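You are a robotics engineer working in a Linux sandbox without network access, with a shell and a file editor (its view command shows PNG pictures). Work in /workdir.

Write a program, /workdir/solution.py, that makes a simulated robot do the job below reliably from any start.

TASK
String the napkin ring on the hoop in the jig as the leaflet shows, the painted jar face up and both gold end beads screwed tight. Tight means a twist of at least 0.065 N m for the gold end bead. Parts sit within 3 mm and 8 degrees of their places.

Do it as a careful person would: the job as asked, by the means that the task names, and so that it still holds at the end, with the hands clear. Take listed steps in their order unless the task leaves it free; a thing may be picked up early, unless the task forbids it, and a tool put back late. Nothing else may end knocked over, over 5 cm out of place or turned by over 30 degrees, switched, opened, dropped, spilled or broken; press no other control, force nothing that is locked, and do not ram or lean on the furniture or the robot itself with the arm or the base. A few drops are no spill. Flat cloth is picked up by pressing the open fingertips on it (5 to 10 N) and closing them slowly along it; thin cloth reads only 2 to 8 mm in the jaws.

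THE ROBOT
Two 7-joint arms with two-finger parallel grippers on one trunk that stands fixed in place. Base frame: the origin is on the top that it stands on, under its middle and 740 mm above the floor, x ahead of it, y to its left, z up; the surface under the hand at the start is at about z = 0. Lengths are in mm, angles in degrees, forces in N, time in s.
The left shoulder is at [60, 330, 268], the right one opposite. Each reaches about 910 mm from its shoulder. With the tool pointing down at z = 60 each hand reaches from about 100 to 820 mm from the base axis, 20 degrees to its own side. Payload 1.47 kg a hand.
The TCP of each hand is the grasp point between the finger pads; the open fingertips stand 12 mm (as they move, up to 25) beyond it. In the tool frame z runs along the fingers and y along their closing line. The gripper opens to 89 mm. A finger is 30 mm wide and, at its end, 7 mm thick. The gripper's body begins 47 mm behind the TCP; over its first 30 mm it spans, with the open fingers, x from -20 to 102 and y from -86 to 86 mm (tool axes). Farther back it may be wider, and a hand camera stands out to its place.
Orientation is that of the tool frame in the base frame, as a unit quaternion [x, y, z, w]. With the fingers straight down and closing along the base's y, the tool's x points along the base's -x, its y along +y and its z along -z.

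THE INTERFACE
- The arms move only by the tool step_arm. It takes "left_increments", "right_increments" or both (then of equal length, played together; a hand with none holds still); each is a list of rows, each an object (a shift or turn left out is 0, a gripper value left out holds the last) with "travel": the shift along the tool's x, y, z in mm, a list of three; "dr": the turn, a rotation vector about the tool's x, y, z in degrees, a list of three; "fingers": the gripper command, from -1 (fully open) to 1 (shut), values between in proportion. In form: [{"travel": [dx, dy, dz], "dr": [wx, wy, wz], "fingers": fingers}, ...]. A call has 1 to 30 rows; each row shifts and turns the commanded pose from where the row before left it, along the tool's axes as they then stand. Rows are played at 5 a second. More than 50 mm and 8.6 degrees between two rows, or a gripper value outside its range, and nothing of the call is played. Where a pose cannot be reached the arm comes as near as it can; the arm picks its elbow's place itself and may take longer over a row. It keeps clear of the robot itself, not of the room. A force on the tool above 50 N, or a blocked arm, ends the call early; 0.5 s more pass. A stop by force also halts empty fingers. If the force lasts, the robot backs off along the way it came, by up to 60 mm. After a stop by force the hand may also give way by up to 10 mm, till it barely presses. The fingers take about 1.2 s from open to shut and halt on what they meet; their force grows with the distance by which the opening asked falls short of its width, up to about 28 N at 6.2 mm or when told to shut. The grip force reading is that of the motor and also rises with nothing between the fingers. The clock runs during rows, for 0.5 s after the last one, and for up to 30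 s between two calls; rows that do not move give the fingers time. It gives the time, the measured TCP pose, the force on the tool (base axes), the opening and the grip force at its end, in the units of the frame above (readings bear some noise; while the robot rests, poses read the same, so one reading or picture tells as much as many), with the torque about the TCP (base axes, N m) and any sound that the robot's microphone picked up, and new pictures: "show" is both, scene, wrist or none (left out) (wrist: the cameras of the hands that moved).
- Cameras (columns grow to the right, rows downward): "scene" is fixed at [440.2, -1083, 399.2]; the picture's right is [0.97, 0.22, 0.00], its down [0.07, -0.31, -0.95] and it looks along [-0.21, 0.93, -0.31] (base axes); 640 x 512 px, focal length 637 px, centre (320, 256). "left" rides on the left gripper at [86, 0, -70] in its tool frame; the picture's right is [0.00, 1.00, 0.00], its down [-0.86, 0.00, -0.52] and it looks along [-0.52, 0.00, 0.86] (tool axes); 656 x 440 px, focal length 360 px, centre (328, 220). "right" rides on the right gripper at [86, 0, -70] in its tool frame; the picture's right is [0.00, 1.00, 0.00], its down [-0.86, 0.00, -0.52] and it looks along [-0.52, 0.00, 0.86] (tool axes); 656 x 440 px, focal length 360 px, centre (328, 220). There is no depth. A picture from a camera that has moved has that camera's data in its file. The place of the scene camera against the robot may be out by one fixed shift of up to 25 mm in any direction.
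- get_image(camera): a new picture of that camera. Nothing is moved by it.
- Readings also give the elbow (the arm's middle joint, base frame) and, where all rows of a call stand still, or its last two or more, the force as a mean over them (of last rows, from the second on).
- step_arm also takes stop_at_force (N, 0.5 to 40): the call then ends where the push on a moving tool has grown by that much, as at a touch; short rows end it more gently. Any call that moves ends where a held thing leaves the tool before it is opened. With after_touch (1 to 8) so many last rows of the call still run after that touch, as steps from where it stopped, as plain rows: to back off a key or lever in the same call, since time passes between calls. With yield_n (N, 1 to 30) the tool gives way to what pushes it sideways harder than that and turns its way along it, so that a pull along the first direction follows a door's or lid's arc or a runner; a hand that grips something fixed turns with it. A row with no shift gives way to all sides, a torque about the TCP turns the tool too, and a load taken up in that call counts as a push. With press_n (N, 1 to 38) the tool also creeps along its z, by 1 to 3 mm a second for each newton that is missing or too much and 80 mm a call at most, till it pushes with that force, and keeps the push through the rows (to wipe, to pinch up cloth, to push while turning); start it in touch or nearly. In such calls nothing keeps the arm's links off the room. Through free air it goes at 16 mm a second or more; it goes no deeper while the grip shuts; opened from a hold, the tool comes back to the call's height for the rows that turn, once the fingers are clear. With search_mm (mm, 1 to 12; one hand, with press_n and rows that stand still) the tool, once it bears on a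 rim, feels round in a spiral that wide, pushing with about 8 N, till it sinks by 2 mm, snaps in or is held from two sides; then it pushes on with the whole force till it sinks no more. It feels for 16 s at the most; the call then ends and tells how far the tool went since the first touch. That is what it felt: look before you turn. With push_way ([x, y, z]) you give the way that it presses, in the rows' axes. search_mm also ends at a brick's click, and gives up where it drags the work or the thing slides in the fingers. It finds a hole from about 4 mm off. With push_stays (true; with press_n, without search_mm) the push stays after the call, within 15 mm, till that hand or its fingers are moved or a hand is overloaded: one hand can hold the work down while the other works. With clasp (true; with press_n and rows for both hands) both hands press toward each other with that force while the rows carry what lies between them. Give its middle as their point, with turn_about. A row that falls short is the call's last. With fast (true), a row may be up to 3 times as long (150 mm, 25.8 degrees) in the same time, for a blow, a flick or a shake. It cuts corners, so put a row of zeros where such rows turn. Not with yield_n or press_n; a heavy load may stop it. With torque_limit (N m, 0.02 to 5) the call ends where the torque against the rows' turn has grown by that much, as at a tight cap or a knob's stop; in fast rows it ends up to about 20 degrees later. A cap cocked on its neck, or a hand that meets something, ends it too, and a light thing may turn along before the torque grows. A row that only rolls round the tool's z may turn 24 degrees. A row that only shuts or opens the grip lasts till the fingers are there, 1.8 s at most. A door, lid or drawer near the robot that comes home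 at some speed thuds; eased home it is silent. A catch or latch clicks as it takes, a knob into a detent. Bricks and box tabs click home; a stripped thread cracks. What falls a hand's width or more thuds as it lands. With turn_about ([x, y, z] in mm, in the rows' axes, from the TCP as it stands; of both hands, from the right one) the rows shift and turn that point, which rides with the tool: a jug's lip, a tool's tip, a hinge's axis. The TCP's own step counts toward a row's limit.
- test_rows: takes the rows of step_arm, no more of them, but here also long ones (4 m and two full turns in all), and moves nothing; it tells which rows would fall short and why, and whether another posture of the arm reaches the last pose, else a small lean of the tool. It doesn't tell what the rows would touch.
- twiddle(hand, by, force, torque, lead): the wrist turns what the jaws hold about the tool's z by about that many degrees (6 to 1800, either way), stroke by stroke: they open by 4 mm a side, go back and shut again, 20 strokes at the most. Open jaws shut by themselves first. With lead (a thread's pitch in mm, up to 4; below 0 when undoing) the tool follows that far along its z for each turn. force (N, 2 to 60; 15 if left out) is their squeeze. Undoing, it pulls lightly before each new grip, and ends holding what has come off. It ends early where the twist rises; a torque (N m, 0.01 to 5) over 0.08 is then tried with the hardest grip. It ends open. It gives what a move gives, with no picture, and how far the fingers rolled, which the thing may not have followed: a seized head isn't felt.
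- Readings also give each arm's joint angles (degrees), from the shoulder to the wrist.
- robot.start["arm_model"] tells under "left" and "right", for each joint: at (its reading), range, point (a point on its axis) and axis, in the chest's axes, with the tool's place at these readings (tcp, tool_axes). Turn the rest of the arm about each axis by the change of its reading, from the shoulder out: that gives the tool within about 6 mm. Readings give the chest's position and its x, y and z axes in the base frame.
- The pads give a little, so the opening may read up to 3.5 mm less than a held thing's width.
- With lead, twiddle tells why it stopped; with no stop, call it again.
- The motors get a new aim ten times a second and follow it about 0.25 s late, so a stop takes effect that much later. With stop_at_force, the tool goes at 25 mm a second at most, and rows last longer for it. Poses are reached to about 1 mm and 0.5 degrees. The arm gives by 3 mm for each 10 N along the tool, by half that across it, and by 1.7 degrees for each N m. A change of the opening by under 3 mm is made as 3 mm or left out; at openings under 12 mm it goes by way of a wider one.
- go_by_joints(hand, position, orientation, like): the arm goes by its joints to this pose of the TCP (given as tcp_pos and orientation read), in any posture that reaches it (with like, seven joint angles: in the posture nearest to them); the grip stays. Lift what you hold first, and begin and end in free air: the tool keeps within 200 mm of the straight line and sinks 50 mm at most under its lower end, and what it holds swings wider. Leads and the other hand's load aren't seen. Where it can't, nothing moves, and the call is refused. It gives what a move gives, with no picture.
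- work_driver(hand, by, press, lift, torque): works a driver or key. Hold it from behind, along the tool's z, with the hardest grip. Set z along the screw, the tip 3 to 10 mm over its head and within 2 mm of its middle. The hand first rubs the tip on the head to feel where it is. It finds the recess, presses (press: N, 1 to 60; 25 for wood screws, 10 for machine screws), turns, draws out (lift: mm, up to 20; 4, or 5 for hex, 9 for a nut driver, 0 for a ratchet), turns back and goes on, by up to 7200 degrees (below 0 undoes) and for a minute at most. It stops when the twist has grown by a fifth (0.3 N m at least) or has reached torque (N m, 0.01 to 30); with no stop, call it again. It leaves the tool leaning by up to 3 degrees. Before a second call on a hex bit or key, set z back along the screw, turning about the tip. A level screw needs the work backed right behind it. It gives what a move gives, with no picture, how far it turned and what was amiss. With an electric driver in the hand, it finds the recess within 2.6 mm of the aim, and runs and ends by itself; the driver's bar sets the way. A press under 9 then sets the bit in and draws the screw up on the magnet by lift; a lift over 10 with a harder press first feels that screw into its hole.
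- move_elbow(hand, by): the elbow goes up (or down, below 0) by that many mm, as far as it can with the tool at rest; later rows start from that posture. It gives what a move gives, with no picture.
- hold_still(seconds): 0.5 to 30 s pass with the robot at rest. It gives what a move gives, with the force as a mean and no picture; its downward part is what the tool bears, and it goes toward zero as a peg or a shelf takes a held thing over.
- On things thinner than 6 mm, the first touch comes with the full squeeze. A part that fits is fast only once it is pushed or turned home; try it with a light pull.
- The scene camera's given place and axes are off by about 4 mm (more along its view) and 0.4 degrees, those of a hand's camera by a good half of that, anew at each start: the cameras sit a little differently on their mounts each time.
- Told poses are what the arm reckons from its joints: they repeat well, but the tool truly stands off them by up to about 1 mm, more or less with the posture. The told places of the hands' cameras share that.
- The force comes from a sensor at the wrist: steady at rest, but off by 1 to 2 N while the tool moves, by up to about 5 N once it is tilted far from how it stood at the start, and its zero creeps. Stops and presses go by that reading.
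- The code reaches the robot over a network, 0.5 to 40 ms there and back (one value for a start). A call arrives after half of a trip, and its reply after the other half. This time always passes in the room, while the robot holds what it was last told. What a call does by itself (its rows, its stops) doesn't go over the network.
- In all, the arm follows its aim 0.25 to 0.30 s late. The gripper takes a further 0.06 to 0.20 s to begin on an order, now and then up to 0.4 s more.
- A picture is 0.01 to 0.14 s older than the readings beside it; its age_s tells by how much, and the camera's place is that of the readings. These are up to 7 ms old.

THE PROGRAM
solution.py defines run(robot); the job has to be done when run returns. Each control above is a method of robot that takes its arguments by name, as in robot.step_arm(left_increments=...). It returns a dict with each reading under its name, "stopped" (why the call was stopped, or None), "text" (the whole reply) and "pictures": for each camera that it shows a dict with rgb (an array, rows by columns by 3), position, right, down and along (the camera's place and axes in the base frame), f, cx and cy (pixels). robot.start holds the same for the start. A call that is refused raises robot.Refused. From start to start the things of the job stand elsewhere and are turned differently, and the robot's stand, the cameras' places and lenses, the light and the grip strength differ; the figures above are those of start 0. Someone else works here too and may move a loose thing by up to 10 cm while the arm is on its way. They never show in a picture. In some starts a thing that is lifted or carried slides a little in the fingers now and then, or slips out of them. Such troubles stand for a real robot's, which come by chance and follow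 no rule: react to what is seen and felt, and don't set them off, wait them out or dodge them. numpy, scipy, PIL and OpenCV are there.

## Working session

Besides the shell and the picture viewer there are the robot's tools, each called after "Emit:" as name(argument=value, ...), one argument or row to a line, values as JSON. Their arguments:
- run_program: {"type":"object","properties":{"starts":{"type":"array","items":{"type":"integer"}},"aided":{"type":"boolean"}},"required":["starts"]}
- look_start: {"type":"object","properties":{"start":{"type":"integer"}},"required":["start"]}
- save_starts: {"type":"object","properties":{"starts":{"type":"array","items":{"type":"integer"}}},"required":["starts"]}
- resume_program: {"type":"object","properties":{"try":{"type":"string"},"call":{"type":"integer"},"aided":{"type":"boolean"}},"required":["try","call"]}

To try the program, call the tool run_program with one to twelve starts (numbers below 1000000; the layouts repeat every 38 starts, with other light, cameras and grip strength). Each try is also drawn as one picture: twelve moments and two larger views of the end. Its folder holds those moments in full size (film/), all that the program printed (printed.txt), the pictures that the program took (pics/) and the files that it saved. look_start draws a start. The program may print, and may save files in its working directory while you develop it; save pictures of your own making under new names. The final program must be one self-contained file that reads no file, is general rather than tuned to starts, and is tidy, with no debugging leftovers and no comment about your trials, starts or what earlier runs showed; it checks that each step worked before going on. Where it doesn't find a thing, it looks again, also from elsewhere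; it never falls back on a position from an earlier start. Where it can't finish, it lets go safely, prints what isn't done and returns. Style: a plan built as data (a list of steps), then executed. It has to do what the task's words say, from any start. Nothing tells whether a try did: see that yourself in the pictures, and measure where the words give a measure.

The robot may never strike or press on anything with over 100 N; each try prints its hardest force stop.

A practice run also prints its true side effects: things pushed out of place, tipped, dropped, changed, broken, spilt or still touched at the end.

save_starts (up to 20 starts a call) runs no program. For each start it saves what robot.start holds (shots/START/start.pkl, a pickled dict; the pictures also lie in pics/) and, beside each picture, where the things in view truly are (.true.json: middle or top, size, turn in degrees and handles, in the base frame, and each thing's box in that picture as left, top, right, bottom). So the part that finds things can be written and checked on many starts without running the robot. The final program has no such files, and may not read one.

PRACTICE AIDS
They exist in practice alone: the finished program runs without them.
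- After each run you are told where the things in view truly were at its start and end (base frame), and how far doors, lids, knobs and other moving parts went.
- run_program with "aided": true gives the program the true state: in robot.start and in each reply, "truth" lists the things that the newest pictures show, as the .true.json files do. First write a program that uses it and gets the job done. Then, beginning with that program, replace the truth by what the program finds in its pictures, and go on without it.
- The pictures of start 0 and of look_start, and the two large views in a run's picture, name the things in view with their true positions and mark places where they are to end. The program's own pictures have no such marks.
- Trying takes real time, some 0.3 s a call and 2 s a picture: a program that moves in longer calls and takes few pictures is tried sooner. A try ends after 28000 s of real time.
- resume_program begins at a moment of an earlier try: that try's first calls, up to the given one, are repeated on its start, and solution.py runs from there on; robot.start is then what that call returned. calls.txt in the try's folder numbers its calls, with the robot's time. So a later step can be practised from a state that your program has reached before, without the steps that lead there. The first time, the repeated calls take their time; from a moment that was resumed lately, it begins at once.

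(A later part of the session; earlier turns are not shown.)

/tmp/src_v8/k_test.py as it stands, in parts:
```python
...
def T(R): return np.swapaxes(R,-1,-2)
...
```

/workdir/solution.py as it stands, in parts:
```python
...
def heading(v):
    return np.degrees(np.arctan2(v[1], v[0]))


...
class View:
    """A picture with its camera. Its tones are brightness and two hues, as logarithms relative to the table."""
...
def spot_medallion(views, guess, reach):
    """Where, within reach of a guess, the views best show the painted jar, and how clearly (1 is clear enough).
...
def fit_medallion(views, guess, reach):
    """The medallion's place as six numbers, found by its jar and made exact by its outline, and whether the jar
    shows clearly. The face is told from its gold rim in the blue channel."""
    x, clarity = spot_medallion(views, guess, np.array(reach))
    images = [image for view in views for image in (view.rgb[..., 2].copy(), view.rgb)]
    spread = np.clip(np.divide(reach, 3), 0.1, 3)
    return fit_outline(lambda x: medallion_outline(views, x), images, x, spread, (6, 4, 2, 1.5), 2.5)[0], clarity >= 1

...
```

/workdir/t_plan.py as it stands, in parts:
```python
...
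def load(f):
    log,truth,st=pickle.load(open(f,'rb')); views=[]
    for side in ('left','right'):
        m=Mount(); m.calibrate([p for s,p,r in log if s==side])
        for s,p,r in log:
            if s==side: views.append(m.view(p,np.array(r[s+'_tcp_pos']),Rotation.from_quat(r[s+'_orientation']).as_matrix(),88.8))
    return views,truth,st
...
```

View /tmp/s1151.png

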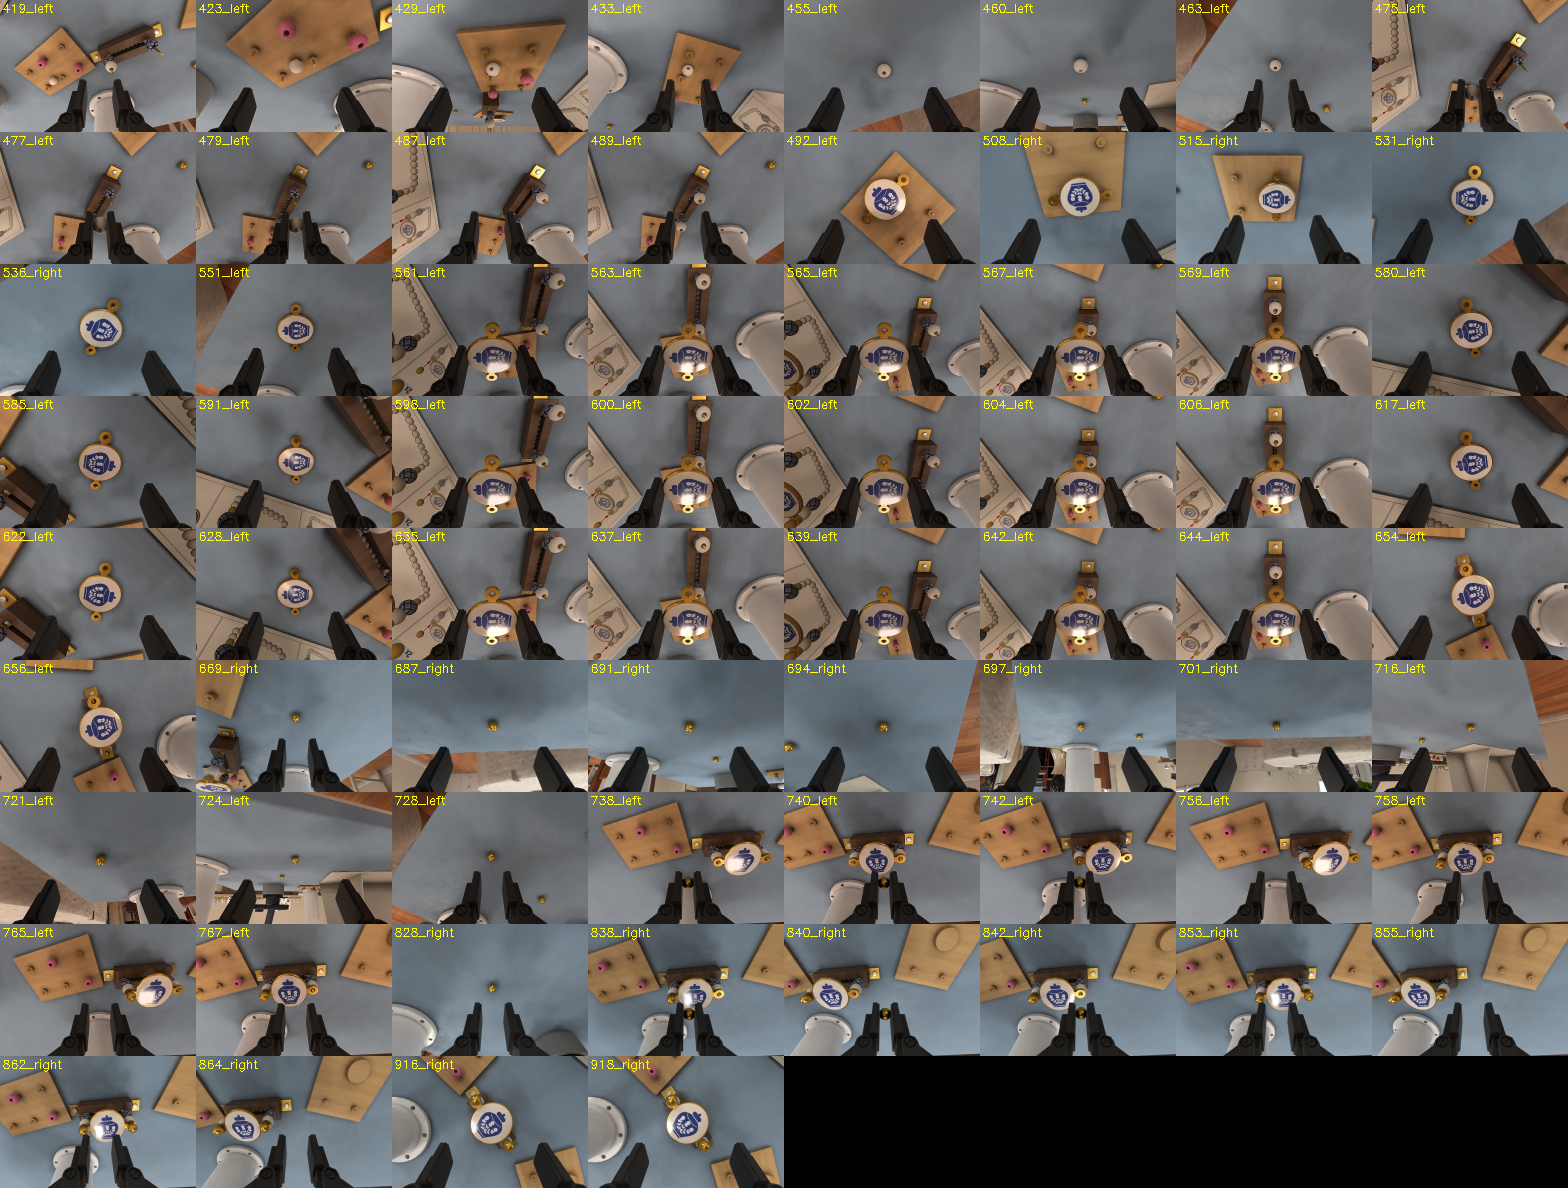

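View /tmp/s1169.png

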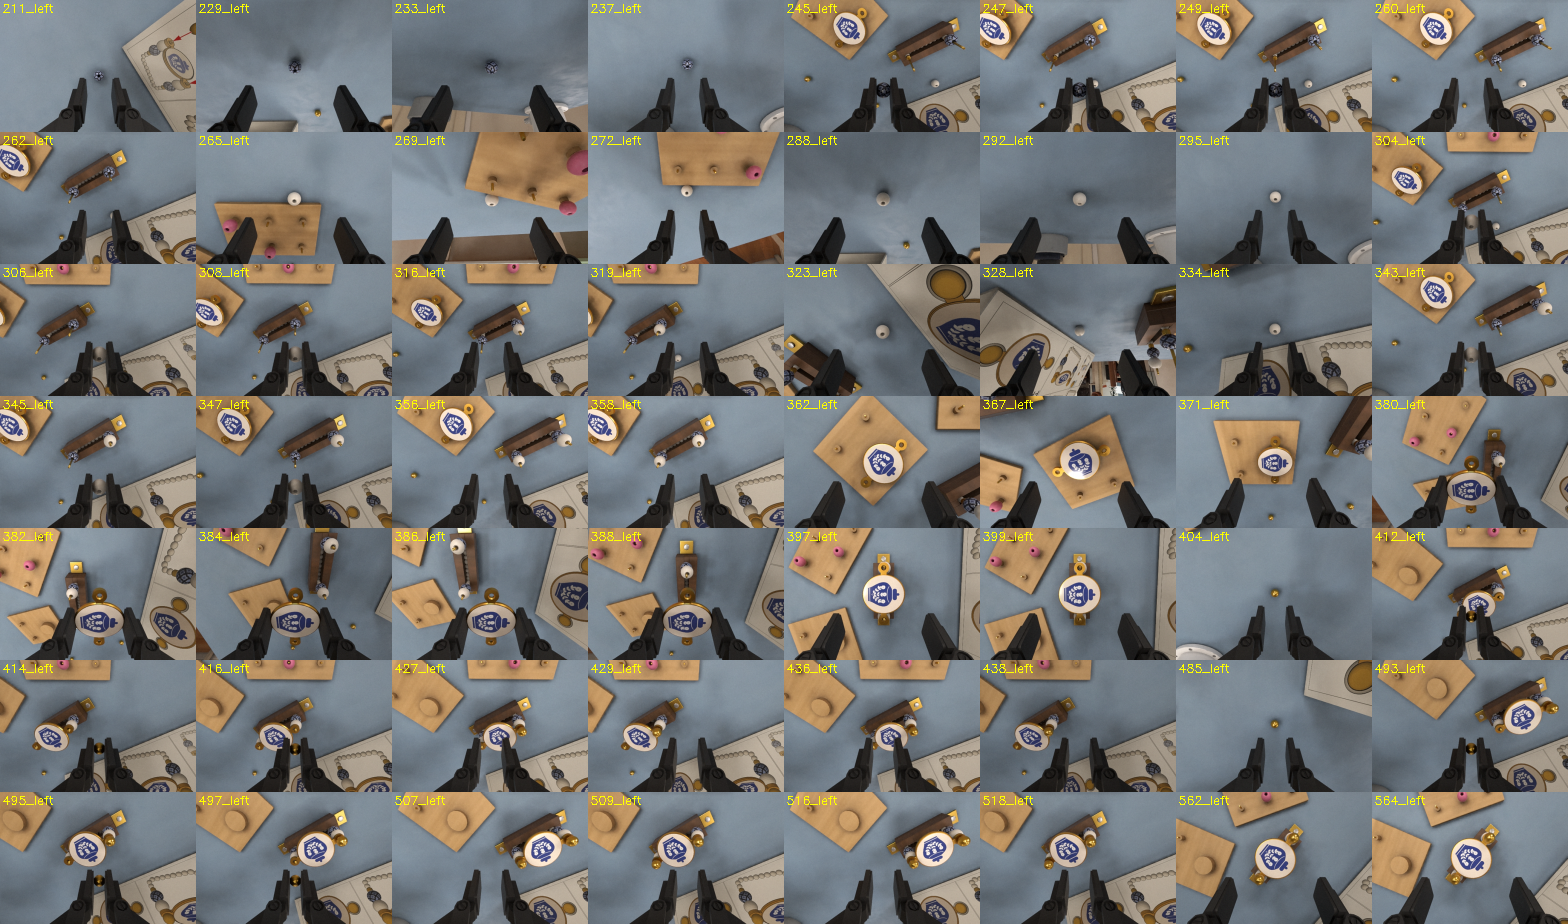

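```bash
cd /workdir && grep -n "^def fit_medallion" -A62 solution.py; grep -n "^class View" -A45 solution.py; cat runs/046_start1151/pics/569_left.json; sed -n '560,572p;600,608p;640,648p' runs/046_start1151/calls.txt | cut -c1-220
```

```text
754:def fit_medallion(views, guess, reach):
755-    """The medallion's place as six numbers, found by its jar and made exact by its outline, and whether the jar
756-    shows clearly. The face is told from its gold rim in the blue channel."""
757-    x, clarity = spot_medallion(views, guess, np.array(reach))
758-    images = [image for view in views for image in (view.rgb[..., 2].copy(), view.rgb)]
759-    spread = np.clip(np.divide(reach, 3), 0.1, 3)
760-    return fit_outline(lambda x: medallion_outline(views, x), images, x, spread, (6, 4, 2, 1.5), 2.5)[0], clarity >= 1
761-
762-# ---------------------------------------------------------------- moving an arm
763-
764-LEG = np.array([30, 30, 40, 30, 45, 45, 70])  # the most that each joint turns in one move
765-SWEEP = np.array([11, 11, 6, 9, 4, 5, 2])  # about how far a degree of each joint moves the arm
766-REST = np.array([-110, 8, 60, 62, 0, 110, 0.0])  # a posture that leaves the other arm most room
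767-TUCKED = np.array([0, -30, 0, 125, 0, 85, 0])  # a posture with the hand high and drawn in
768-CARE = [(20, 0.15), (8, 0.03)]  # margins for a route, and how fast they are to be gained from a tight end
769-
770-
771-def find_route(start, goal, spare, somewhere):
772-    """Postures from start to goal with spare(q) > 0 all along the straight moves between them, or None.
773-    Two trees of ways grow from the ends, toward each other and toward postures drawn by somewhere()."""
774-    def advance(a, b):
775-        """The share of the way from a to b that is free."""
776-        length, done, step = np.abs(b - a) @ SWEEP, 0, 8
777-        while done < length:
778-            room = spare(a + (b - a) * min((done + step) / length, 1))
779-            if room < 0:
780-                return done / length
781-            done, step = done + step, 8 + min(room, 25)
782-        return 1
783-
784-    def grow(tree, target):
785-        way = min(tree, key=lambda way: np.abs(way[-1] - target) @ SWEEP)
786-        share = advance(way[-1], target)
787-        if share > 0:
788-            tree.append(way + [target if share == 1 else way[-1] + 0.75 * share * (target - way[-1])])
789-        return share
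790-
791-    def tauten(route):
792-        """Leaves out the corners that aren't needed, and draws the others toward the straight line."""
793-        for share in (0.5, 0.5, 0.25, 0.25):
794-            taut = route[:1]
795-            for corner, after in zip(route[1:], route[2:]):
796-                if advance(taut[-1], after) < 1:
797-                    drawn = corner + share * ((taut[-1] + after) / 2 - corner)
798-                    taut.append(drawn if advance(taut[-1], drawn) == 1 and advance(drawn, after) == 1 else corner)
799-            route = taut + route[-1:]
800-        return route
801-
802-    trees = [[start]], [[goal]]
803-    for turns in range(160):
804-        first, second = trees[turns % 2], trees[1 - turns % 2]
805-        if (turns == 0 or grow(first, somewhere()) > 0) and grow(second, first[-1][-1]) == 1:
806-            return tauten(trees[0][-1] + trees[1][-1][-2::-1])
807-    return None
808-
809-
810-class Arm:
811-    """One arm: free moves by its joints round the obstacles, short moves in straight lines."""
812-
813-    def __init__(self, robot, side, room):
814-        self.robot, self.side, self.room = robot, side, room
815-        self.sign = 1 if side == "left" else -1
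816-        self.kinematics = Kinematics(robot.start, side)
277:class View:
278-    """A picture with its camera. Its tones are brightness and two hues, as logarithms relative to the table."""
279-
280-    def __init__(self, picture, at, axes, table=None):
281-        self.at, self.axes, self.f = at, axes, picture["f"]
282-        self.middle = np.array([picture["cx"], picture["cy"]])
283-        self.rgb = np.float32(picture["rgb"])
284-        r, g, b = np.log(self.rgb + 6).transpose(2, 0, 1)
285-        tones = np.dstack([0.3 * r + 0.55 * g + 0.15 * b, r - g, b - g])
286-        self.table = self.table_tone(tones, table)
287-        self.tones = np.float32(tones - self.table)
288-
289-    @staticmethod
290-    def table_tone(tones, known):
291-        few = cv2.blur(tones, (5, 5))[::4, ::4].reshape(-1, 3)
292-        hue = TABLE_HUE if known is None else known[1:]
293-        for spread in (0.2, 0.12, 0.07) if known is None else (0.1, 0.06):
294-            like = few[(norm(few[:, 1:] - hue) < spread) & (few[:, 0] > 4.1)]
295-            if len(like) < 600:
296-                return np.r_[4.9, TABLE_HUE] if known is None else known
297-            hue = np.median(like[:, 1:], 0)
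298-        return np.r_[np.percentile(like[:, 0], 60), hue]
299-
300-    def project(self, points):
301-        local = (points - self.at) @ self.axes.T
302-        depth = local[..., 2:]
303-        return np.where(depth > 20, self.middle + self.f * local[..., :2] / np.maximum(depth, 20), -1e4)
304-
305-    def at_points(self, points, image=None):
306-        return sample(self.tones if image is None else image, self.project(points))
307-
308-    def way_to(self, point):
309-        return unit(point - self.at)
310-
311-    def within(self, p, R):
312-        """The same view, with its camera given in another frame."""
313-        view = copy.copy(self)
314-        view.at, view.axes = (self.at - p) @ R, self.axes @ R
315-        return view
316-
317-    def facing(self, point):
318-        """Two unit vectors square to the line of sight to a point."""
319-        way = self.way_to(point)
320-        right = unit(np.cross(self.axes[1], way))
321-        return np.array([right, np.cross(way, right)])
322-
{"position": [297.4, -339.8, 210.2], "right": [-0.6989, -0.7152, 0.0015], "down": [-0.6128, 0.5998, 0.5146], "along": [-0.369, 0.3587, -0.8574], "f": 360.2, "cx": 328.0, "cy": 220.0, "age_s": 0.029}560 920.1 s step_arm
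561 921.5 s step_arm
562 922.6 s go_by_joints
563 922.6 s get_image
564 925.2 s go_by_joints
565 926.7 s go_by_joints
566 928.6 s go_by_joints
567 930.5 s go_by_joints
568 930.6 s get_image
569 933.0 s step_arm
570 935.4 s go_by_joints
571 936.9 s go_by_joints
572 938.7 s go_by_joints
600 973.9 s go_by_joints
601 974.0 s get_image
602 980.2 s go_by_joints
603 981.5 s go_by_joints
604 983.5 s go_by_joints
605 985.2 s go_by_joints
606 987.9 s go_by_joints
607 989.4 s go_by_joints
608 990.6 s go_by_joints
640 1047.2 s go_by_joints
641 1047.2 s get_image
642 1051.0 s go_by_joints
643 1052.8 s go_by_joints
644 1054.3 s go_by_joints
645 1054.3 s get_image
646 1057.3 s go_by_joints
647 1058.7 s go_by_joints
648 1059.9 s go_by_joints
```

```bash
cd /workdir && python - <<'EOF'
import cv2,numpy as np
ims=[cv2.resize(cv2.imread(f'runs/046_start1151/pics/{n}_left.png')[180:440,200:460],None,fx=2,fy=2) for n in (569,606,644)]
cv2.imwrite('/tmp/m3.png',np.hstack(ims))
EOF
```

```text
(no output)
```

View /tmp/m3.png

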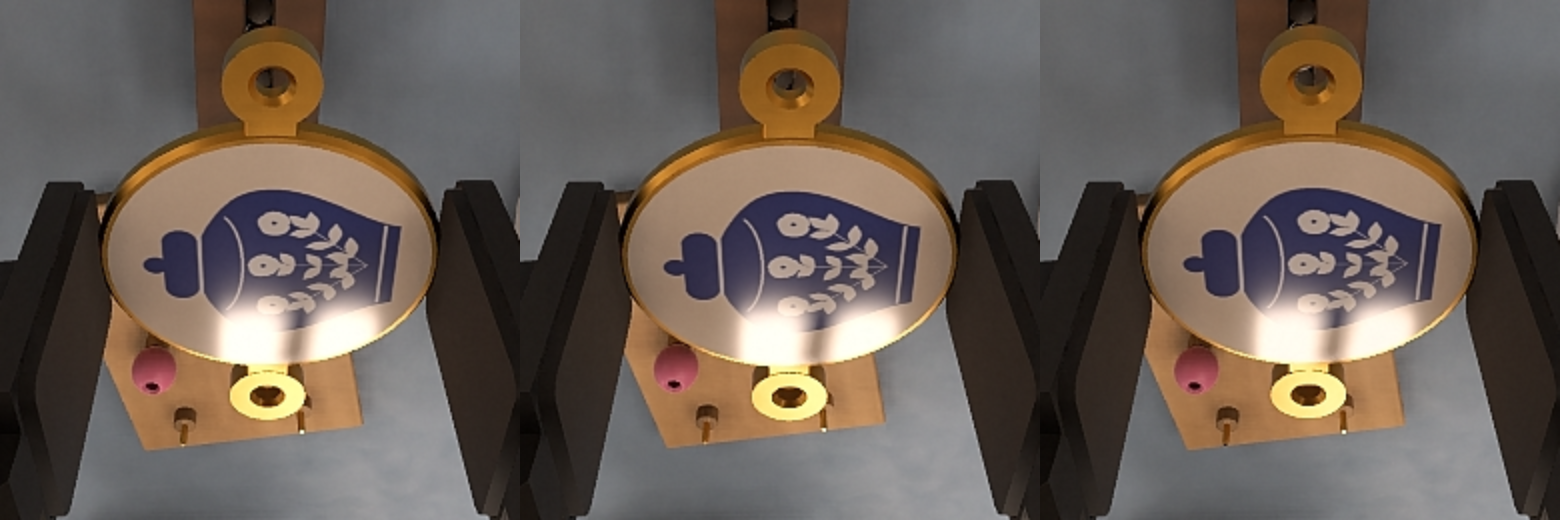

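```bash
cd /workdir && sed -n '/^def placed/,/^def fit_medallion/p' solution.py | head -120; grep -n "def look" -A22 solution.py | head -70; grep -n "fit_medallion\|spot_medallion" solution.py
```

```text
def placed(x):
    """The point and the axes that six numbers stand for (one set or many): x, y, z, roll, pitch, yaw."""
    return x[..., :3], turn("z", x[..., 5]) @ turn("y", x[..., 4]) @ turn("x", x[..., 3])


def painting():
    """Points of the medallion's face, and their weights with the jar either way round: its ink, less the white."""
    points = grid(np.arange(-22, 23, 2.0), np.arange(-24, 25, 2.0), [0])
    points = points[norm(points / [23, 25, 1]) < 1]
    jar = np.abs(points[:, 0]) < np.interp(points[:, 1], list(JAR), list(JAR.values()), 0, 0)
    ink = jar & (norm((points - [0, -5, 0]) / [12.5, 10.5, 1]) > 1)  # its middle is strewn with white flowers
    weights = ink / ink.sum() - ~jar / np.sum(~jar)
    return points, np.column_stack([weights, weights[::-1]])


def jar_scores(views, places):
    """How well the views show the painted jar at places of the medallion: with its lid along y, and the other way."""
    (points, weights), (at, axes) = painting(), placed(places)
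    face = at[:, None] + points @ np.swapaxes(axes, 1, 2)
    inks = [np.tanh(3 * (view.tones[..., 2] - view.tones[..., 1] + 0.15)) for view in views]
    shown = np.mean([np.nan_to_num(view.at_points(face, ink)) for view, ink in zip(views, inks)], 0)
    return shown @ weights / (2 * shown.std(1, keepdims=True) + 0.15)


def spot_medallion(views, guess, reach):
    """Where, within reach of a guess, the views best show the painted jar, and how clearly (1 is clear enough).
    A swarm of places is drawn ever closer round the best of them."""
    chance = np.random.default_rng(0)
    places = guess + reach * chance.uniform(-1, 1, (4000, 6))
    for scatter in (2, 1.4, 1, 0.6, 0.3, 0.15):
        scores = jar_scores(views, places).max(1)
        best = places[np.argsort(-scores)[:25]]
        places = np.repeat(best, 32, 0) + scatter * chance.normal(0, (1, 1, 1.5, 3, 3, 4), (800, 6))
        places = np.clip(places, guess - reach, guess + reach)
    return best[0], scores.max() / CLEAR_JAR


def medallion_outline(views, x):
    """Where the painted face, and then the eyelets, show in each view when the middle of the top is placed at x."""
    at, axes = placed(x)
    arc = ring(24)[ring(24)[:, 0] > -0.6]
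    out, outlines = np.vstack([-arc, arc]), []
    eyelets = np.repeat(EYELETS, len(arc), 0) + 7.25 * out
    for view in views:
        wall = np.sum(out * ((view.at - at) @ axes - eyelets), 1) > 0
        for edge, way in ((ring(48) * FACE, ring(48)), (eyelets - np.outer(wall, THICKNESS * UP), out)):
            outlines.append([view.project(at + points @ axes.T) for points in (edge, edge + 0.3 * np.cross(UP, way))])
    return outlines


def fit_medallion(views, guess, reach):
1069:    def look(self):
1070-        return self.mount.view(self.picture(), *self.pose(), self.opening())
1071-
1072-
1073-# ---------------------------------------------------------------- the bench and what lies on it
1074-
1075-# Where the left camera stands for the survey (x, y), with the tool's yaw and lean; the right one mirrors it.
1076-SURVEY = [(400, 440, -150, 25), (560, 290, -170, 31), (720, 110, 170, 31),
1077-          (470, 60, 180, 25), (320, 130, -160, 10), (250, 60, -170, 20)]
1078-
1079-
1080-# Heights of a part's middle (of the medallion's top) over what it stands on, and in its place on the hoop.
1081-MIDDLE = {"blue": 8.0, "white": 8.0, "gold": 5.4, "medallion": THICKNESS}
1082-SEAT = {"blue": 45.8, "white": 62.3, "medallion": 74.8, "gold": 82.1}
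1083-PEG = 22.0
1084-
1085-
1086-@dataclass(eq=False)
1087-class Part:
1088-    """A loose part. Once it has been inspected, hole is the way that a bead's hole opens, and the medallion's
1089-    yaw turns the y axis to its jar's lid."""
1090-    kind: str
1091-    at: np.ndarray
--
1232:    def look_at(self, point, gain, own):
1233-        """A close view of a point, from the open side that gain rates highest; None where no side gains."""
1234-        options = []
1235-        for azimuth, rise, distance in grid(np.arange(0, 360, 20), (22, 35, 50, 65, 85), (140, 190, 250)):
1236-            way = turn("z", azimuth) @ turn("y", -rise)[:, 0]
1237-            R = tool_axes(azimuth + 180, rise + CAMERA_TILT - 90)
1238-            worth = gain(way) * np.sqrt(140 / distance)
1239-            for arm in self.arms:
1240-                change = angle(R[:, 1], arm.aim[1][:, 1]) / 1800 + 0.3 * arm.parked
1241-                span = norm((point - arm.kinematics.shoulder)[:2])
1242-                options.append((worth * (1 - change - abs(span - 420) / 1000), arm, point + distance * way, R))
1243-        cloud, boxes = self.room.cloud([own]), hand_boxes(OPEN)
1244-        for worth, arm, eye, R in sorted(options, key=lambda option: -option[0]):
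1245-            if worth <= 0:
1246-                break
1247-            p = eye - R @ CAMERA_AT
1248-            if in_sight(cloud, eye, point, 5) and min(arm.hand_gap(p, R, boxes, arm.obstacles(), self.room.level)) > 14:
1249-                posture, strain = arm.posture(p, R)
1250-                if strain < 4.5 and not arm.mishaps_near(p, R):
1251-                    with suppress(Trouble):
1252-                        arm.travel(posture, OPEN)
1253-                        return arm.look()
1254-        return None
728:def spot_medallion(views, guess, reach):
754:def fit_medallion(views, guess, reach):
757:    x, clarity = spot_medallion(views, guess, np.array(reach))
1302:            x, there = fit_medallion(views, np.r_[frame.at[:2], 16, 0, 0, frame.yaw], (8, 8, 16, 12, 12, 100))
1426:            x, there = fit_medallion([view], np.r_[part.at, 0, 0, part.yaw], (8, 8, 1, 6, 6, 20))
1584:        x, there = fit_medallion(views, guess, reach)
1663:        x, there = fit_medallion([arm.look()], np.r_[p + R @ hold.at, 0, 0, heading(R[:, 0])], (1, 1, 9, 7, 25, 50))
```

```bash
cd /workdir && grep -n "CLEAR_JAR" solution.py; cat > /tmp/g.py <<'EOF'
import sys,glob,json,cv2,numpy as np
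sys.path.insert(0,'/workdir')
import solution as S
def view(p,table=None):
    j=json.load(open(p[:-4]+'.json')); j['rgb']=cv2.imread(p)[...,::-1].copy()
    axes=np.array([j['right'],j['down'],j['along']]); at=np.array(j['position'])
    R=axes.T@S.CAMERA_AXES if hasattr(S,'CAMERA_AXES') else None
    return S.View(j,at,axes,table),j
CA=np.array([[0,1,0],[-0.857,0,-0.515],[-0.515,0,0.857]])
def test(p,table=None):
    v,j=view(p,table)
    R=v.axes.T@CA; t=v.at-R@np.array([86,0,-70])
    out=[]
    guess=np.r_[t+R@np.array([0,0,6.]),0,0,S.heading(R[:,0])]
    x,c=S.spot_medallion([v],guess,np.array((2,2,9,7,25,50)))
    x2,_=S.fit_medallion([v],guess,(2,2,9,7,25,50))
    print(p, 'clarity %.2f'%c, np.round(x2-guess,1), np.round(v.table,2))
    return v
if __name__=='__main__':
    first=sorted(glob.glob('runs/046_start1151/pics/*_left.png'))[2]
    t=view('runs/046_start1151/pics/580_left.png')[0].table
    for n in (569,606,644): test(f'runs/046_start1151/pics/{n}_left.png',t)
    t=view('runs/046_start1169/pics/404_left.png')[0].table
    test('runs/046_start1169/pics/388_left.png',t)
EOF
python /tmp/g.py; sed -n '1570,1600p;1671,1796p' solution.py
```

```text
608:CLEAR_JAR = 0.6
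738:    return best[0], scores.max() / CLEAR_JAR
runs/046_start1151/pics/569_left.png clarity 1.28 [-2.2 -0.2 -5.3  3.7 11.3 -1.5] [ 4.8  -0.01  0.02]
runs/046_start1151/pics/606_left.png clarity 1.29 [-2.3 -0.8 -9.   0.2 -1.4  0.6] [ 4.81 -0.01  0.02]
runs/046_start1151/pics/644_left.png clarity 1.29 [-2.  -1.1 -9.2  0.4 -1.6  0.2] [ 4.79 -0.01  0.02]
runs/046_start1169/pics/388_left.png clarity 1.53 [-2.5 -1.6 -9.4 -0.  -1.5 -0.1] [ 4.83 -0.09  0.07]
        opening = None if self.hold else AJAR[kind]
        if norm(arm.aim[0] - first) > 150 or angle(arm.aim[1][:, 0], R[:, 0]) > 1 or arm.aim[0][2] < first[2] - 1:
            arm.go(first, R, opening)
        elif opening:
            arm.fingers(opening)
        views = []
        for stop in (first, second):
            arm.glide(stop, pace=30)
            views.append(arm.look())
        return views

    def find_eyelets(self, views, reach):
        """Where the views show the medallion's eyelets; None unless it lies in line with the posts, jar face up."""
        guess = np.r_[self.tips.mean(0)[:2], SEAT["medallion"], 0, 0, heading(self.tips[1] - self.tips[0])]
        x, there = fit_medallion(views, guess, reach)
        at, axes = placed(x)
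        return at + EYELETS @ axes.T if there and abs(x[5] - guess[5]) < 5 else None

    def find_post(self, arm, R, kind, post):
        """Measures where a post's tip stands, with the hand that is to bring a part to it."""
        views = self.views_of_post(arm, R, kind, post)
        if kind == "gold":
            # The tip hardly shows in its eyelet, which has play round it: within that play, its last place counts too.
            eyelets = self.find_eyelets(views, (8, 8, 0, 3, 1, 10))
            if eyelets is None:
                raise Trouble("the medallion doesn't show in its place")
            self.tips[post, :2] = (eyelets + np.clip((self.tips - eyelets) / 2, -0.6, 0.6))[post, :2]
        else:
            tip, score = spot_post(views, self.tips[post], 72 if kind == "medallion" else 64)
            if score < 0.2:
                raise Trouble("the post doesn't show")
        self.leave(arm)

    def on_hoop(self):
        """Whether the medallion shows in its seat, face up."""
        views = [[], *self.views_round(self.jig.at + SEAT["medallion"] * UP, "hoop", 2, lowest=0.6)][-1]
        if not views:
            raise Trouble("the hoop can't be looked at")
        eyelets = self.find_eyelets(views, (8, 8, 12, 8, 5, 20))
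        seated = eyelets is not None and bool(abs(eyelets[:, 2].mean() - SEAT["medallion"]) < 4)
        self.mounted |= seated
        return seated

    @contextmanager
    def at_cap(self, post):
        """Lowers open fingers round the place of a post's gold bead, and afterwards opens and lifts them."""
        arm, R = min(self.post_axes("gold", post).items(), key=lambda choice: choice[0].parked)
        views = self.views_of_post(arm, R, "gold", post)
        seat = np.r_[self.tips[post][:2], SEAT["gold"]]
        at = fit_ball(views, "gold", spot_ball(views, "gold", seat, (2, 2, 1))[0], (1, 1, 0.3))[0]
        down = np.r_[(at + seat)[:2] / 2, SEAT["medallion"] + TIP_GAP + tip_reach(WIDTH["gold"])]
        arm.glide(down + 35 * UP, down + 15 * UP)
        try:
            if arm.feel(down):
                if arm.aim[0][2] > down[2] + 2:
                    raise Trouble("the fingers touched the hoop")
                arm.glide(arm.aim[0] + 1.5 * UP)
            yield arm
        finally:
            arm.fingers(AJAR["gold"])
            self.leave(arm)

    def capped(self, kind, post):
        """Whether the fingers feel a gold bead on a post."""
        with self.at_cap(post) as arm:
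            arm.fingers(WIDTH[kind] - 6)
            return abs(arm.opening() - WIDTH[kind]) < 2.5

    def tighten(self, post):
        """Screws a gold bead down stroke by stroke, till the twist stops two strokes running."""
        with self.at_cap(post) as arm:
            R, was_stopped = arm.aim[1], False
            for _ in range(16):
                arm.fingers(0)
                if abs(arm.opening() - WIDTH["gold"]) > 2.5:
                    raise Trouble("the fingers didn't close on the gold bead")
                stopped = arm.swing(R @ turn("z", STROKE), pace=4, torque_limit=TIGHT)
                if stopped and was_stopped and angle(arm.aim[1][:, 0], R[:, 0]) < 25:
                    return
                was_stopped = stopped
                arm.fingers(AJAR["gold"])
                arm.swing(R, pace=20)
        raise Trouble("the gold bead doesn't get tight")

    def stand_back(self):
        """Sees that the ring still stands in the jig, and takes both hands to their rests."""
        if not self.on_hoop():
            raise Trouble("the ring doesn't show in the jig")
        self.park()

    def park(self):
        for arm in self.arms:
            with suppress(Trouble):
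                arm.park()

    def give_up(self):
        """Sets down what is still held, right where the hand is, and draws the hands back."""
        if self.hold:
            arm = self.hold.arm
            high = arm.aim[0]
            with suppress(Trouble):
                arm.feel(high * [1, 1, 0], pace=1.5)
            self.let_go()
            with suppress(Trouble):
                arm.shift(high)
        self.park()


@dataclass
class Step:
    """What to do, and how to see that it is done; without a check, an action that ends well has checked itself."""
    text: str
    action: callable
    check: callable = None
    arguments: tuple = ()


PLAN = [Step("raise the hands", Job.get_ready),
        Step("find the parts", Job.survey),
        Step("set the gold end beads out clear of the hoop", Job.set_out, None, ("gold", [0, 1])),
        Step("thread a blue bead on the first post", Job.thread, Job.threaded, ("blue", 0)),
        Step("thread a blue bead on the second post", Job.thread, Job.threaded, ("blue", 1)),
        Step("thread a white bead on the first post", Job.thread, Job.threaded, ("white", 0)),
        Step("thread a white bead on the second post", Job.thread, Job.threaded, ("white", 1)),
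        Step("lay the medallion over both posts", Job.mount, Job.on_hoop),
        Step("set a gold end bead on the first post", Job.thread, Job.capped, ("gold", 0)),
        Step("screw the first gold end bead tight", Job.tighten, None, (0,)),
        Step("set a gold end bead on the second post", Job.thread, Job.capped, ("gold", 1)),
        Step("screw the second gold end bead tight", Job.tighten, None, (1,)),
        Step("look the ring over and draw the hands clear", Job.stand_back)]
TRIES = 12


def carry_out(job, step):
    """Tries a step till it is seen to be done; tells whether it is."""
    for _ in range(TRIES):
        try:
            job.recover()
            if job.tried and step.check(job, *step.arguments):
                job.tried = None
                return True
            step.action(job, *step.arguments)
            if step.check is None:
                return True
        except (Trouble, job.robot.Refused, ValueError, IndexError) as trouble:  # the last two: a fit with no data
            print(f"{step.text}: {trouble}")
    return False


def run(robot):
    job = Job(robot)
    left = list(itertools.dropwhile(lambda step: carry_out(job, step), PLAN))
    if left:
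        job.give_up()
        print("Not done: " + "; ".join(step.text for step in left) + ".")
    else:
        print("The napkin ring is strung and both end beads are tight.")
```

```bash
cd /workdir && sed -n '/^def fit_outline/,/^def /p' solution.py; sed -n '/^class Mount/,/^class /p' solution.py | head -120; sed -n '/    def take(/,/    def /p;/    def lower(/,/^    def [a-z_]*(/p' solution.py; ls runs | cut -d_ -f1 | sort | uniq -c | tail -20; ls src; cat mk.sh; nproc
```

```text
def fit_outline(outline, images, guess, spread, reaches, weak):
    """Fits an outline to the edges in images. outline(x) gives, for each image, the pixel places of
    its points and of points a little further along it. Returns x and the share of points on an edge."""
    x, guess, spread = (np.array(a, float) for a in (guess, guess, spread))
    for reach in reaches:
        targets, normals, weights = [], [], []
        for image, (uv, further) in zip(images, outline(x)):
            normal = unit(further - uv) @ [[0, -1], [1, 0]]
            offset, strength = find_edges(image, uv, normal, reach)
            targets.append(uv + offset[:, None] * normal)
            normals.append(normal)
            weights.append(np.clip(strength / weak - 1, 0, 1))
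        targets, normals, weights = map(np.concatenate, (targets, normals, weights))

        def misses(x):
            return np.sum((np.vstack([uv for uv, _ in outline(x)]) - targets) * normals, 1)

        miss = misses(x)
        slopes = np.column_stack([(misses(x + step) - miss) / step.sum() for step in np.diag(spread) * 0.01])
        change = np.zeros(len(x))
        for width in np.geomspace(reach, 0.15 * reach + 0.2, 8):
            weighted = slopes.T * weights / (1 + ((miss + slopes @ change) / width) ** 2) ** 2
            change = -np.linalg.solve(weighted @ slopes + np.diag(spread ** -2.0),
                                      weighted @ miss + (x - guess) / spread ** 2)
        x = x + change
    return x, np.mean((np.abs(misses(x)) < 0.9) & (weights > 0))


class Mount:
    """How the camera truly sits on the hand, found from where the open fingers show in its pictures."""

    EDGES = np.array([[[15, -52.29, 2], [15, -52.22, 9.5]],
                      [[15, -50.5, 11.05], [15, -47, 11.05]],
                      [[11, -44.4, 10.7], [-10, -44.4, 10.6]],
                      [[-14.06, -44.4, 6], [-14.02, -44.4, -12]]], float)

    def __init__(self):
        self.at, self.axes, self.table, self.known = CAMERA_AT, CAMERA_AXES, None, False

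    @staticmethod
    def placed(x):
        return CAMERA_AT + x[:3], CAMERA_AXES @ Rotation.from_rotvec(x[3:], degrees=True).as_matrix()

    def calibrate(self, pictures):
        edges = np.vstack([self.EDGES, self.EDGES[:, ::-1] * [1, -1, 1]])
        points = np.vstack([np.linspace(a, b, 12) for a, b in edges])
        further = points + np.repeat(unit(edges[:, 1] - edges[:, 0]), 12, 0)
        camera = View(pictures[0], CAMERA_AT, CAMERA_AXES)

        def outline(x):
            camera.at, camera.axes = self.placed(x)
            return [(camera.project(points), camera.project(further))] * len(pictures)

        images = [np.float32(picture["rgb"]).mean(2) for picture in pictures]
        darkest = ndimage.gaussian_filter(np.minimum(np.mean(images, 0), 90), 1.5)
        spread = np.array([3, 3, 3, 0.05, 0.05, 0.2])
        shifts = grid(*[np.arange(-6, 6.1, 1.0)] * 3)
        scores = []
        for shift in shifts:
            uv, ahead = outline(np.r_[shift, 0, 0, 0])[0]
            out = 2.5 * unit(ahead - uv) @ [[0, -1], [1, 0]]
            scores.append(np.nansum(sample(darkest, uv + out) - sample(darkest, uv - out)))
        guess = np.r_[shifts[np.argmax(scores)], 0, 0, 0]
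        x, share = fit_outline(outline, images, guess, spread, (4, 2, 1.5), 4.0)
        self.at, self.axes = self.placed(x)
        self.known = share > 0.6
        return self.known

    def view(self, picture, p, R, opening):
        view = View(picture, p + R @ self.at, self.axes @ R.T, self.table)
        self.table = view.table
        for low, high in hand_boxes(opening)[-6:]:
            hide([view], p + grid(*zip(low - 0.4, high + 0.4)) @ R.T)
        return view


# ---------------------------------------------------------------- finding things from above

# Mean and spread of each material's tones.
TONES = {"table": ((-0.1, 0.0, 0.0), (0.45, 0.045, 0.045)),
         "floor": ((-0.2, 0.60, -0.45), (0.6, 0.15, 0.15)),
         "wood": ((-0.05, 0.33, -0.43), (0.3, 0.06, 0.07)),
         "jig": ((-0.58, 0.35, -0.30), (0.2, 0.06, 0.06)),
         "brass": ((0.15, 0.25, -0.65), (0.4, 0.10, 0.20)),
         "ink": ((-0.15, 0.08, 0.22), (0.3, 0.06, 0.16)),
         "white": ((0.28, 0.16, -0.16), (0.18, 0.05, 0.045)),
         "blue": ((-0.52, 0.07, 0.09), (0.2, 0.045, 0.05)),
         "gold": ((-0.22, 0.31, -0.88), (0.3, 0.08, 0.22)),
         "pink": ((-0.2, 0.70, 0.10), (0.25, 0.10, 0.08))}
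RADIUS = {"blue": 9.0, "white": 9.0, "pink": 9.0, "gold": 7.0}
AREA = np.array([[-60.0, -660.0], [980.0, 660.0]])
POSTS = np.array([[-35.0, 0.0, 81.0], [35.0, 0.0, 81.0]])
STAND = np.array([[x, y, z] for x in (-210, 210) for y, z in ((-96.5, 0), (96.5, 0), (38.5, 265))], float)
BOARDS = {"bead board": ((75, 52), grid([-50, 0, 50], [-26, 26], [0])),
          "medallion board": ((60, 62), grid([-35, 35], [-27, 27], [0]))}


def likeness(tones, *kinds, slack=(1, 1, 1)):
class Mount:
    """How the camera truly sits on the hand, found from where the open fingers show in its pictures."""

    EDGES = np.array([[[15, -52.29, 2], [15, -52.22, 9.5]],
                      [[15, -50.5, 11.05], [15, -47, 11.05]],
                      [[11, -44.4, 10.7], [-10, -44.4, 10.6]],
                      [[-14.06, -44.4, 6], [-14.02, -44.4, -12]]], float)

    def __init__(self):
        self.at, self.axes, self.table, self.known = CAMERA_AT, CAMERA_AXES, None, False

    @staticmethod
    def placed(x):
        return CAMERA_AT + x[:3], CAMERA_AXES @ Rotation.from_rotvec(x[3:], degrees=True).as_matrix()

    def calibrate(self, pictures):
        edges = np.vstack([self.EDGES, self.EDGES[:, ::-1] * [1, -1, 1]])
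        points = np.vstack([np.linspace(a, b, 12) for a, b in edges])
        further = points + np.repeat(unit(edges[:, 1] - edges[:, 0]), 12, 0)
        camera = View(pictures[0], CAMERA_AT, CAMERA_AXES)

        def outline(x):
            camera.at, camera.axes = self.placed(x)
            return [(camera.project(points), camera.project(further))] * len(pictures)

        images = [np.float32(picture["rgb"]).mean(2) for picture in pictures]
        darkest = ndimage.gaussian_filter(np.minimum(np.mean(images, 0), 90), 1.5)
        spread = np.array([3, 3, 3, 0.05, 0.05, 0.2])
        shifts = grid(*[np.arange(-6, 6.1, 1.0)] * 3)
        scores = []
        for shift in shifts:
            uv, ahead = outline(np.r_[shift, 0, 0, 0])[0]
            out = 2.5 * unit(ahead - uv) @ [[0, -1], [1, 0]]
            scores.append(np.nansum(sample(darkest, uv + out) - sample(darkest, uv - out)))
        guess = np.r_[shifts[np.argmax(scores)], 0, 0, 0]
        x, share = fit_outline(outline, images, guess, spread, (4, 2, 1.5), 4.0)
        self.at, self.axes = self.placed(x)
        self.known = share > 0.6
        return self.known

    def view(self, picture, p, R, opening):
        view = View(picture, p + R @ self.at, self.axes @ R.T, self.table)
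        self.table = view.table
        for low, high in hand_boxes(opening)[-6:]:
            hide([view], p + grid(*zip(low - 0.4, high + 0.4)) @ R.T)
        return view


# ---------------------------------------------------------------- finding things from above

# Mean and spread of each material's tones.
TONES = {"table": ((-0.1, 0.0, 0.0), (0.45, 0.045, 0.045)),
         "floor": ((-0.2, 0.60, -0.45), (0.6, 0.15, 0.15)),
         "wood": ((-0.05, 0.33, -0.43), (0.3, 0.06, 0.07)),
         "jig": ((-0.58, 0.35, -0.30), (0.2, 0.06, 0.06)),
         "brass": ((0.15, 0.25, -0.65), (0.4, 0.10, 0.20)),
         "ink": ((-0.15, 0.08, 0.22), (0.3, 0.06, 0.16)),
         "white": ((0.28, 0.16, -0.16), (0.18, 0.05, 0.045)),
         "blue": ((-0.52, 0.07, 0.09), (0.2, 0.045, 0.05)),
         "gold": ((-0.22, 0.31, -0.88), (0.3, 0.08, 0.22)),
         "pink": ((-0.2, 0.70, 0.10), (0.25, 0.10, 0.08))}
RADIUS = {"blue": 9.0, "white": 9.0, "pink": 9.0, "gold": 7.0}
AREA = np.array([[-60.0, -660.0], [980.0, 660.0]])
POSTS = np.array([[-35.0, 0.0, 81.0], [35.0, 0.0, 81.0]])
STAND = np.array([[x, y, z] for x in (-210, 210) for y, z in ((-96.5, 0), (96.5, 0), (38.5, 265))], float)
BOARDS = {"bead board": ((75, 52), grid([-50, 0, 50], [-26, 26], [0])),
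          "medallion board": ((60, 62), grid([-35, 35], [-27, 27], [0]))}


def likeness(tones, *kinds, slack=(1, 1, 1)):
    """From 0 to 1: how well tones match the best of these materials."""
    misses = [(tones - np.float32(mean)) ** 2 @ np.float32(np.multiply(spread, slack) ** -2)
              for mean, spread in map(TONES.get, kinds)]
    return np.nan_to_num(np.exp(-0.2 * np.min(misses, 0)))


def patch(x, y, hollow=(0, 0)):
    """Points that fill a rectangle, given by its half sides, but for a hollow in its middle."""
    points = grid(np.arange(1 - x, x, 2), np.arange(1 - y, y, 2))
    return points[(np.abs(points) > hollow).any(1)]


def disc(radius, hollow=0.0):
    points = grid(*[np.arange(-int(radius), radius + 0.1)] * 2)
    return points[(norm(points) <= radius) & (norm(points) >= hollow)]


class Chart:
    def take(self, hold):
        """Looks at a part once more, grips it and lifts it."""
        part, arm, R = hold.part, hold.arm, hold.R
        arm.go(approach(part.at, hold.at, R)[0], R, AJAR[part.kind])
        self.sight(part, arm.look())
        out, above, down = approach(part.at, hold.at, R)
        try:
            arm.glide(out, above, pace=12, stop_at_force=8)
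            if arm.feel(down, pace=1.5):
                if arm.aim[0][2] > down[2] + 2:
                    raise Trouble(f"the fingers touched something by the {part.kind} part")
                arm.glide(arm.aim[0] + UP)
            arm.fingers(0)
            if abs(arm.opening() - WIDTH[part.kind]) > 2.5:
                arm.fingers(AJAR[part.kind])
                raise Trouble(f"the fingers didn't close on the {part.kind} part")
            hold.at = (part.at - arm.pose()[0]) @ R * [1, 0, 1]
            self.hold = hold
            half = np.array([43, 29, 5]) if part.kind == "medallion" else RADIUS[part.kind]
            arm.load = np.array([[hold.at - half, hold.at + half]])
            self.forget(part)
        except Trouble:
            arm.mishaps.append((out, R))
            part.hole = None
            raise
        finally:
            arm.shift(above, out, pace=8)
        self.check_hold()

    def check_hold(self):
    def lower(self, point, at):
        """Lowers what is held down the post, or both posts, at a point. Where it stops high, a light pull tells
        whether it has caught on all the same, for then the hoop's weight shows; if not, it is tried beside."""
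        arm, kind = self.hold.arm, self.hold.part.kind
        R = arm.aim[1]
        self.tried = arm, R
        for nudge in NUDGES:
            on_tip = point + MIDDLE[kind] * UP - R @ (at + nudge)
            seat = np.r_[on_tip[:2], SEAT[kind] - R[2] @ at]
            arm.glide(on_tip + 10 * UP, on_tip + 5 * UP, pace=10)
            alone = arm.weight()
            touched = arm.feel(seat - 6 * UP, pace=0.8)
            self.check_hold()
            if touched and arm.pose()[0][2] - seat[2] < min((on_tip[2] - seat[2]) / 2, 7):
                return
            arm.glide(arm.aim[0] + 4 * UP, pace=2)
            if arm.weight() > alone + 0.35:
                arm.shift(seat - 6 * UP, pace=0.8, stop_at_force=5)
                return
            arm.glide(on_tip + 10 * UP, pace=4)
        raise Trouble(f"the {kind} part doesn't go down the post")

    def leave(self, arm):
      2 026
      2 027
      1 028
      8 029
      1 030
      1 031
      1 032
      1 033
      1 034
      8 035
      1 036
      1 037
     10 038
     12 039
      4 041
     12 042
     12 043
      4 044
      4 045
     11 046
a_head.py
b_geom.py
c1_view.py
c2_find.py
c3_close.py
c_stub.py
d_arm.py
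e_bench.py
f_hands.py
g_job.py
k_test.py
x1.py
x10.py
x11.py
x2.py
x3.py
x4.py
x5.py
x6.py
x7.py
x8.py
x9.py
x_lib.py
x_pk.py
z_dev.py
z_survey.py
#!/bin/bash
cd /workdir/src; cat a_head.py b_geom.py c1_view.py c2_find.py c3_close.py d_arm.py e_bench.py f_hands.py g_job.py "$@" > ../solution.py
2
```

```bash
cd /workdir && grep -n "calibrate" -B14 -A10 solution.py | sed -n '30,110p'; grep -n "^HOVER\|^CAMERA_AT\|^CAMERA_AXES\|^WIDTH\|^NUDGES\|^FACE\|^EYELETS\|^THICKNESS" solution.py; sed -n '1296,1310p;1420,1436p' solution.py; sed -n '/^def find_edges/,/^def /p' solution.py; ls runs/046_start1151/pics/*.png | head -24
```

```text
1132-    def overview(self):
1133-        """Pictures of the whole table from above, each time from somewhat different places."""
1134-        offset, views = turn("z", 140 * self.surveys)[:, 0] * 45 * (self.surveys > 0), []
1135-        self.surveys += 1
1136-        for arm in sorted(self.arms, key=lambda arm: arm.parked):
1137-            shots = []
1138-            for x, y, yaw, lean in SURVEY:
1139-                R = tool_axes(arm.sign * yaw, lean)
1140-                with suppress(Trouble):
1141-                    arm.go(np.array([x, arm.sign * y, 435.0]) + offset - R @ CAMERA_AT, R, OPEN)
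1142-                    shots.append((arm.picture(), *arm.pose(), arm.opening()))
1143:            if not arm.mount.known and not (shots and arm.mount.calibrate([shot[0] for shot in shots])):
1144-                raise Trouble(f"the {arm.side} camera doesn't show its fingers")
1145-            views += [arm.mount.view(*shot) for shot in shots]
1146-        if len(views) < len(SURVEY):
1147-            raise Trouble("the table can't be looked at")
1148-        for arm in self.arms:
1149-            hide(views, np.vstack([ring(12) * 70 + arm.kinematics.shoulder * [1, 1, z] for z in (0, 1.2)]))
1150-        hide(views, np.vstack([ring(12) * 55, ring(12) * 55 + 40 * UP]))  # the mast's foot
1151-        hide(views, grid([-110, 85], [-30, 30], [75, 105]))  # its bracket
1152-        return views
1153-
264:CAMERA_AT = np.array([86.0, 0.0, -70.0])
266:CAMERA_AXES = np.array([[0.0, 1, 0], [-1, 0, 0], [0, 0, 1]]) @ turn("y", CAMERA_TILT)
604:EYELETS = POSTS * [1, 1, 0]
605:FACE, THICKNESS = np.array([25.35, 27.35, 0]), 4.2
1313:WIDTH = {"blue": 17.0, "white": 17.0, "gold": 13.3, "medallion": 57.6}  # the opening with the part held
1316:HOVER = 58.0  # how far the TCP stays above the posts between them
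1558:NUDGES = np.vstack([[0, 0, 0], 1.3 * ring(4)[[0, 2, 1, 3]]])
    def inspect_medallion(self, medallion):
        """Looks at the medallion from two sides for its place and its turn; tells whether it is there."""
        views = [[], *self.views_round(medallion.at, medallion, 2, lowest=0.3)][-1]
        there = False
        if len(views) == 2:
            frame, _ = find_medallion(Chart(views, 1.5, medallion.at[:2] + [[-66], [66]]))
            x, there = fit_medallion(views, np.r_[frame.at[:2], 16, 0, 0, frame.yaw], (8, 8, 16, 12, 12, 100))
        if not there:
            self.forget(medallion)
            return False
        medallion.at, medallion.yaw = x[:3], x[5] + 180 * np.argmax(jar_scores(views, x[None]))
        self.note(medallion)
        return True


        return options + [(lifting + abs(skew) / 3, Hold(part, hold.arm, turn("z", skew) @ hold.R, at))
                          for _, hold in options for skew in (0, -35, 35)]

    def sight(self, part, view):
        """Measures a part's place anew with the hand that is to take it: the arms' reckonings differ a little."""
        if part.kind == "medallion":
            x, there = fit_medallion([view], np.r_[part.at, 0, 0, part.yaw], (8, 8, 1, 6, 6, 20))
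            at, there = x[:3], there and abs(x[5] - part.yaw) < 5
        else:
            at, clarity = spot_ball([view], part.kind, part.at, (8, 8, 0))
            at, there = fit_ball([view], part.kind, at, (1, 1, 0.1))[0], clarity > 0.75
        if not there or norm(at - part.at) > 6:
            self.room.stale = True
            raise Trouble(f"the {part.kind} part is no longer where it was")
        part.at = at

    def take(self, hold):
def find_edges(image, uv, normals, reach):
    """How far along each normal the nearest strong edge lies (pixels), and how strong it is.
    In an image of one channel, only edges that rise along the normal count."""
    steps = np.arange(-reach - 2, reach + 2.01, 0.25)
    profile = sample(image, uv[:, None] + steps[:, None] * normals[:, None]).reshape(len(uv), len(steps), -1)
    slope = ndimage.gaussian_filter1d(profile, 2.5, axis=1, order=1, truncate=3)[:, 7:-7] * 4
    slope = np.nan_to_num(slope[..., 0] if image.ndim == 2 else norm(slope))
    steps, rows = steps[7:-7], np.arange(len(uv))
    peak = 1 + np.argmax((slope * np.exp(-0.4 * (steps / reach) ** 2))[:, 1:-1], 1)
    before, top, after = slope[rows, peak - 1], slope[rows, peak], slope[rows, peak + 1]
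    shift = np.clip(0.5 * (before - after) / np.minimum(before - 2 * top + after, -1e-9), -2, 2)
    return steps[peak] + 0.25 * shift, np.where(np.isnan(profile).any((1, 2)), 0, top)


def fit_outline(outline, images, guess, spread, reaches, weak):
runs/046_start1151/pics/000_left.png
runs/046_start1151/pics/000_right.png
runs/046_start1151/pics/000_scene.png
runs/046_start1151/pics/018_left.png
runs/046_start1151/pics/021_left.png
runs/046_start1151/pics/025_left.png
runs/046_start1151/pics/028_left.png
runs/046_start1151/pics/031_left.png
runs/046_start1151/pics/033_left.png
runs/046_start1151/pics/048_right.png
runs/046_start1151/pics/051_right.png
runs/046_start1151/pics/055_right.png
runs/046_start1151/pics/058_right.png
runs/046_start1151/pics/060_right.png
runs/046_start1151/pics/063_right.png
runs/046_start1151/pics/069_right.png
runs/046_start1151/pics/073_right.png
runs/046_start1151/pics/078_right.png
runs/046_start1151/pics/081_right.png
runs/046_start1151/pics/086_right.png
runs/046_start1151/pics/092_right.png
runs/046_start1151/pics/097_right.png
runs/046_start1151/pics/126_right.png
runs/046_start1151/pics/130_right.png
```

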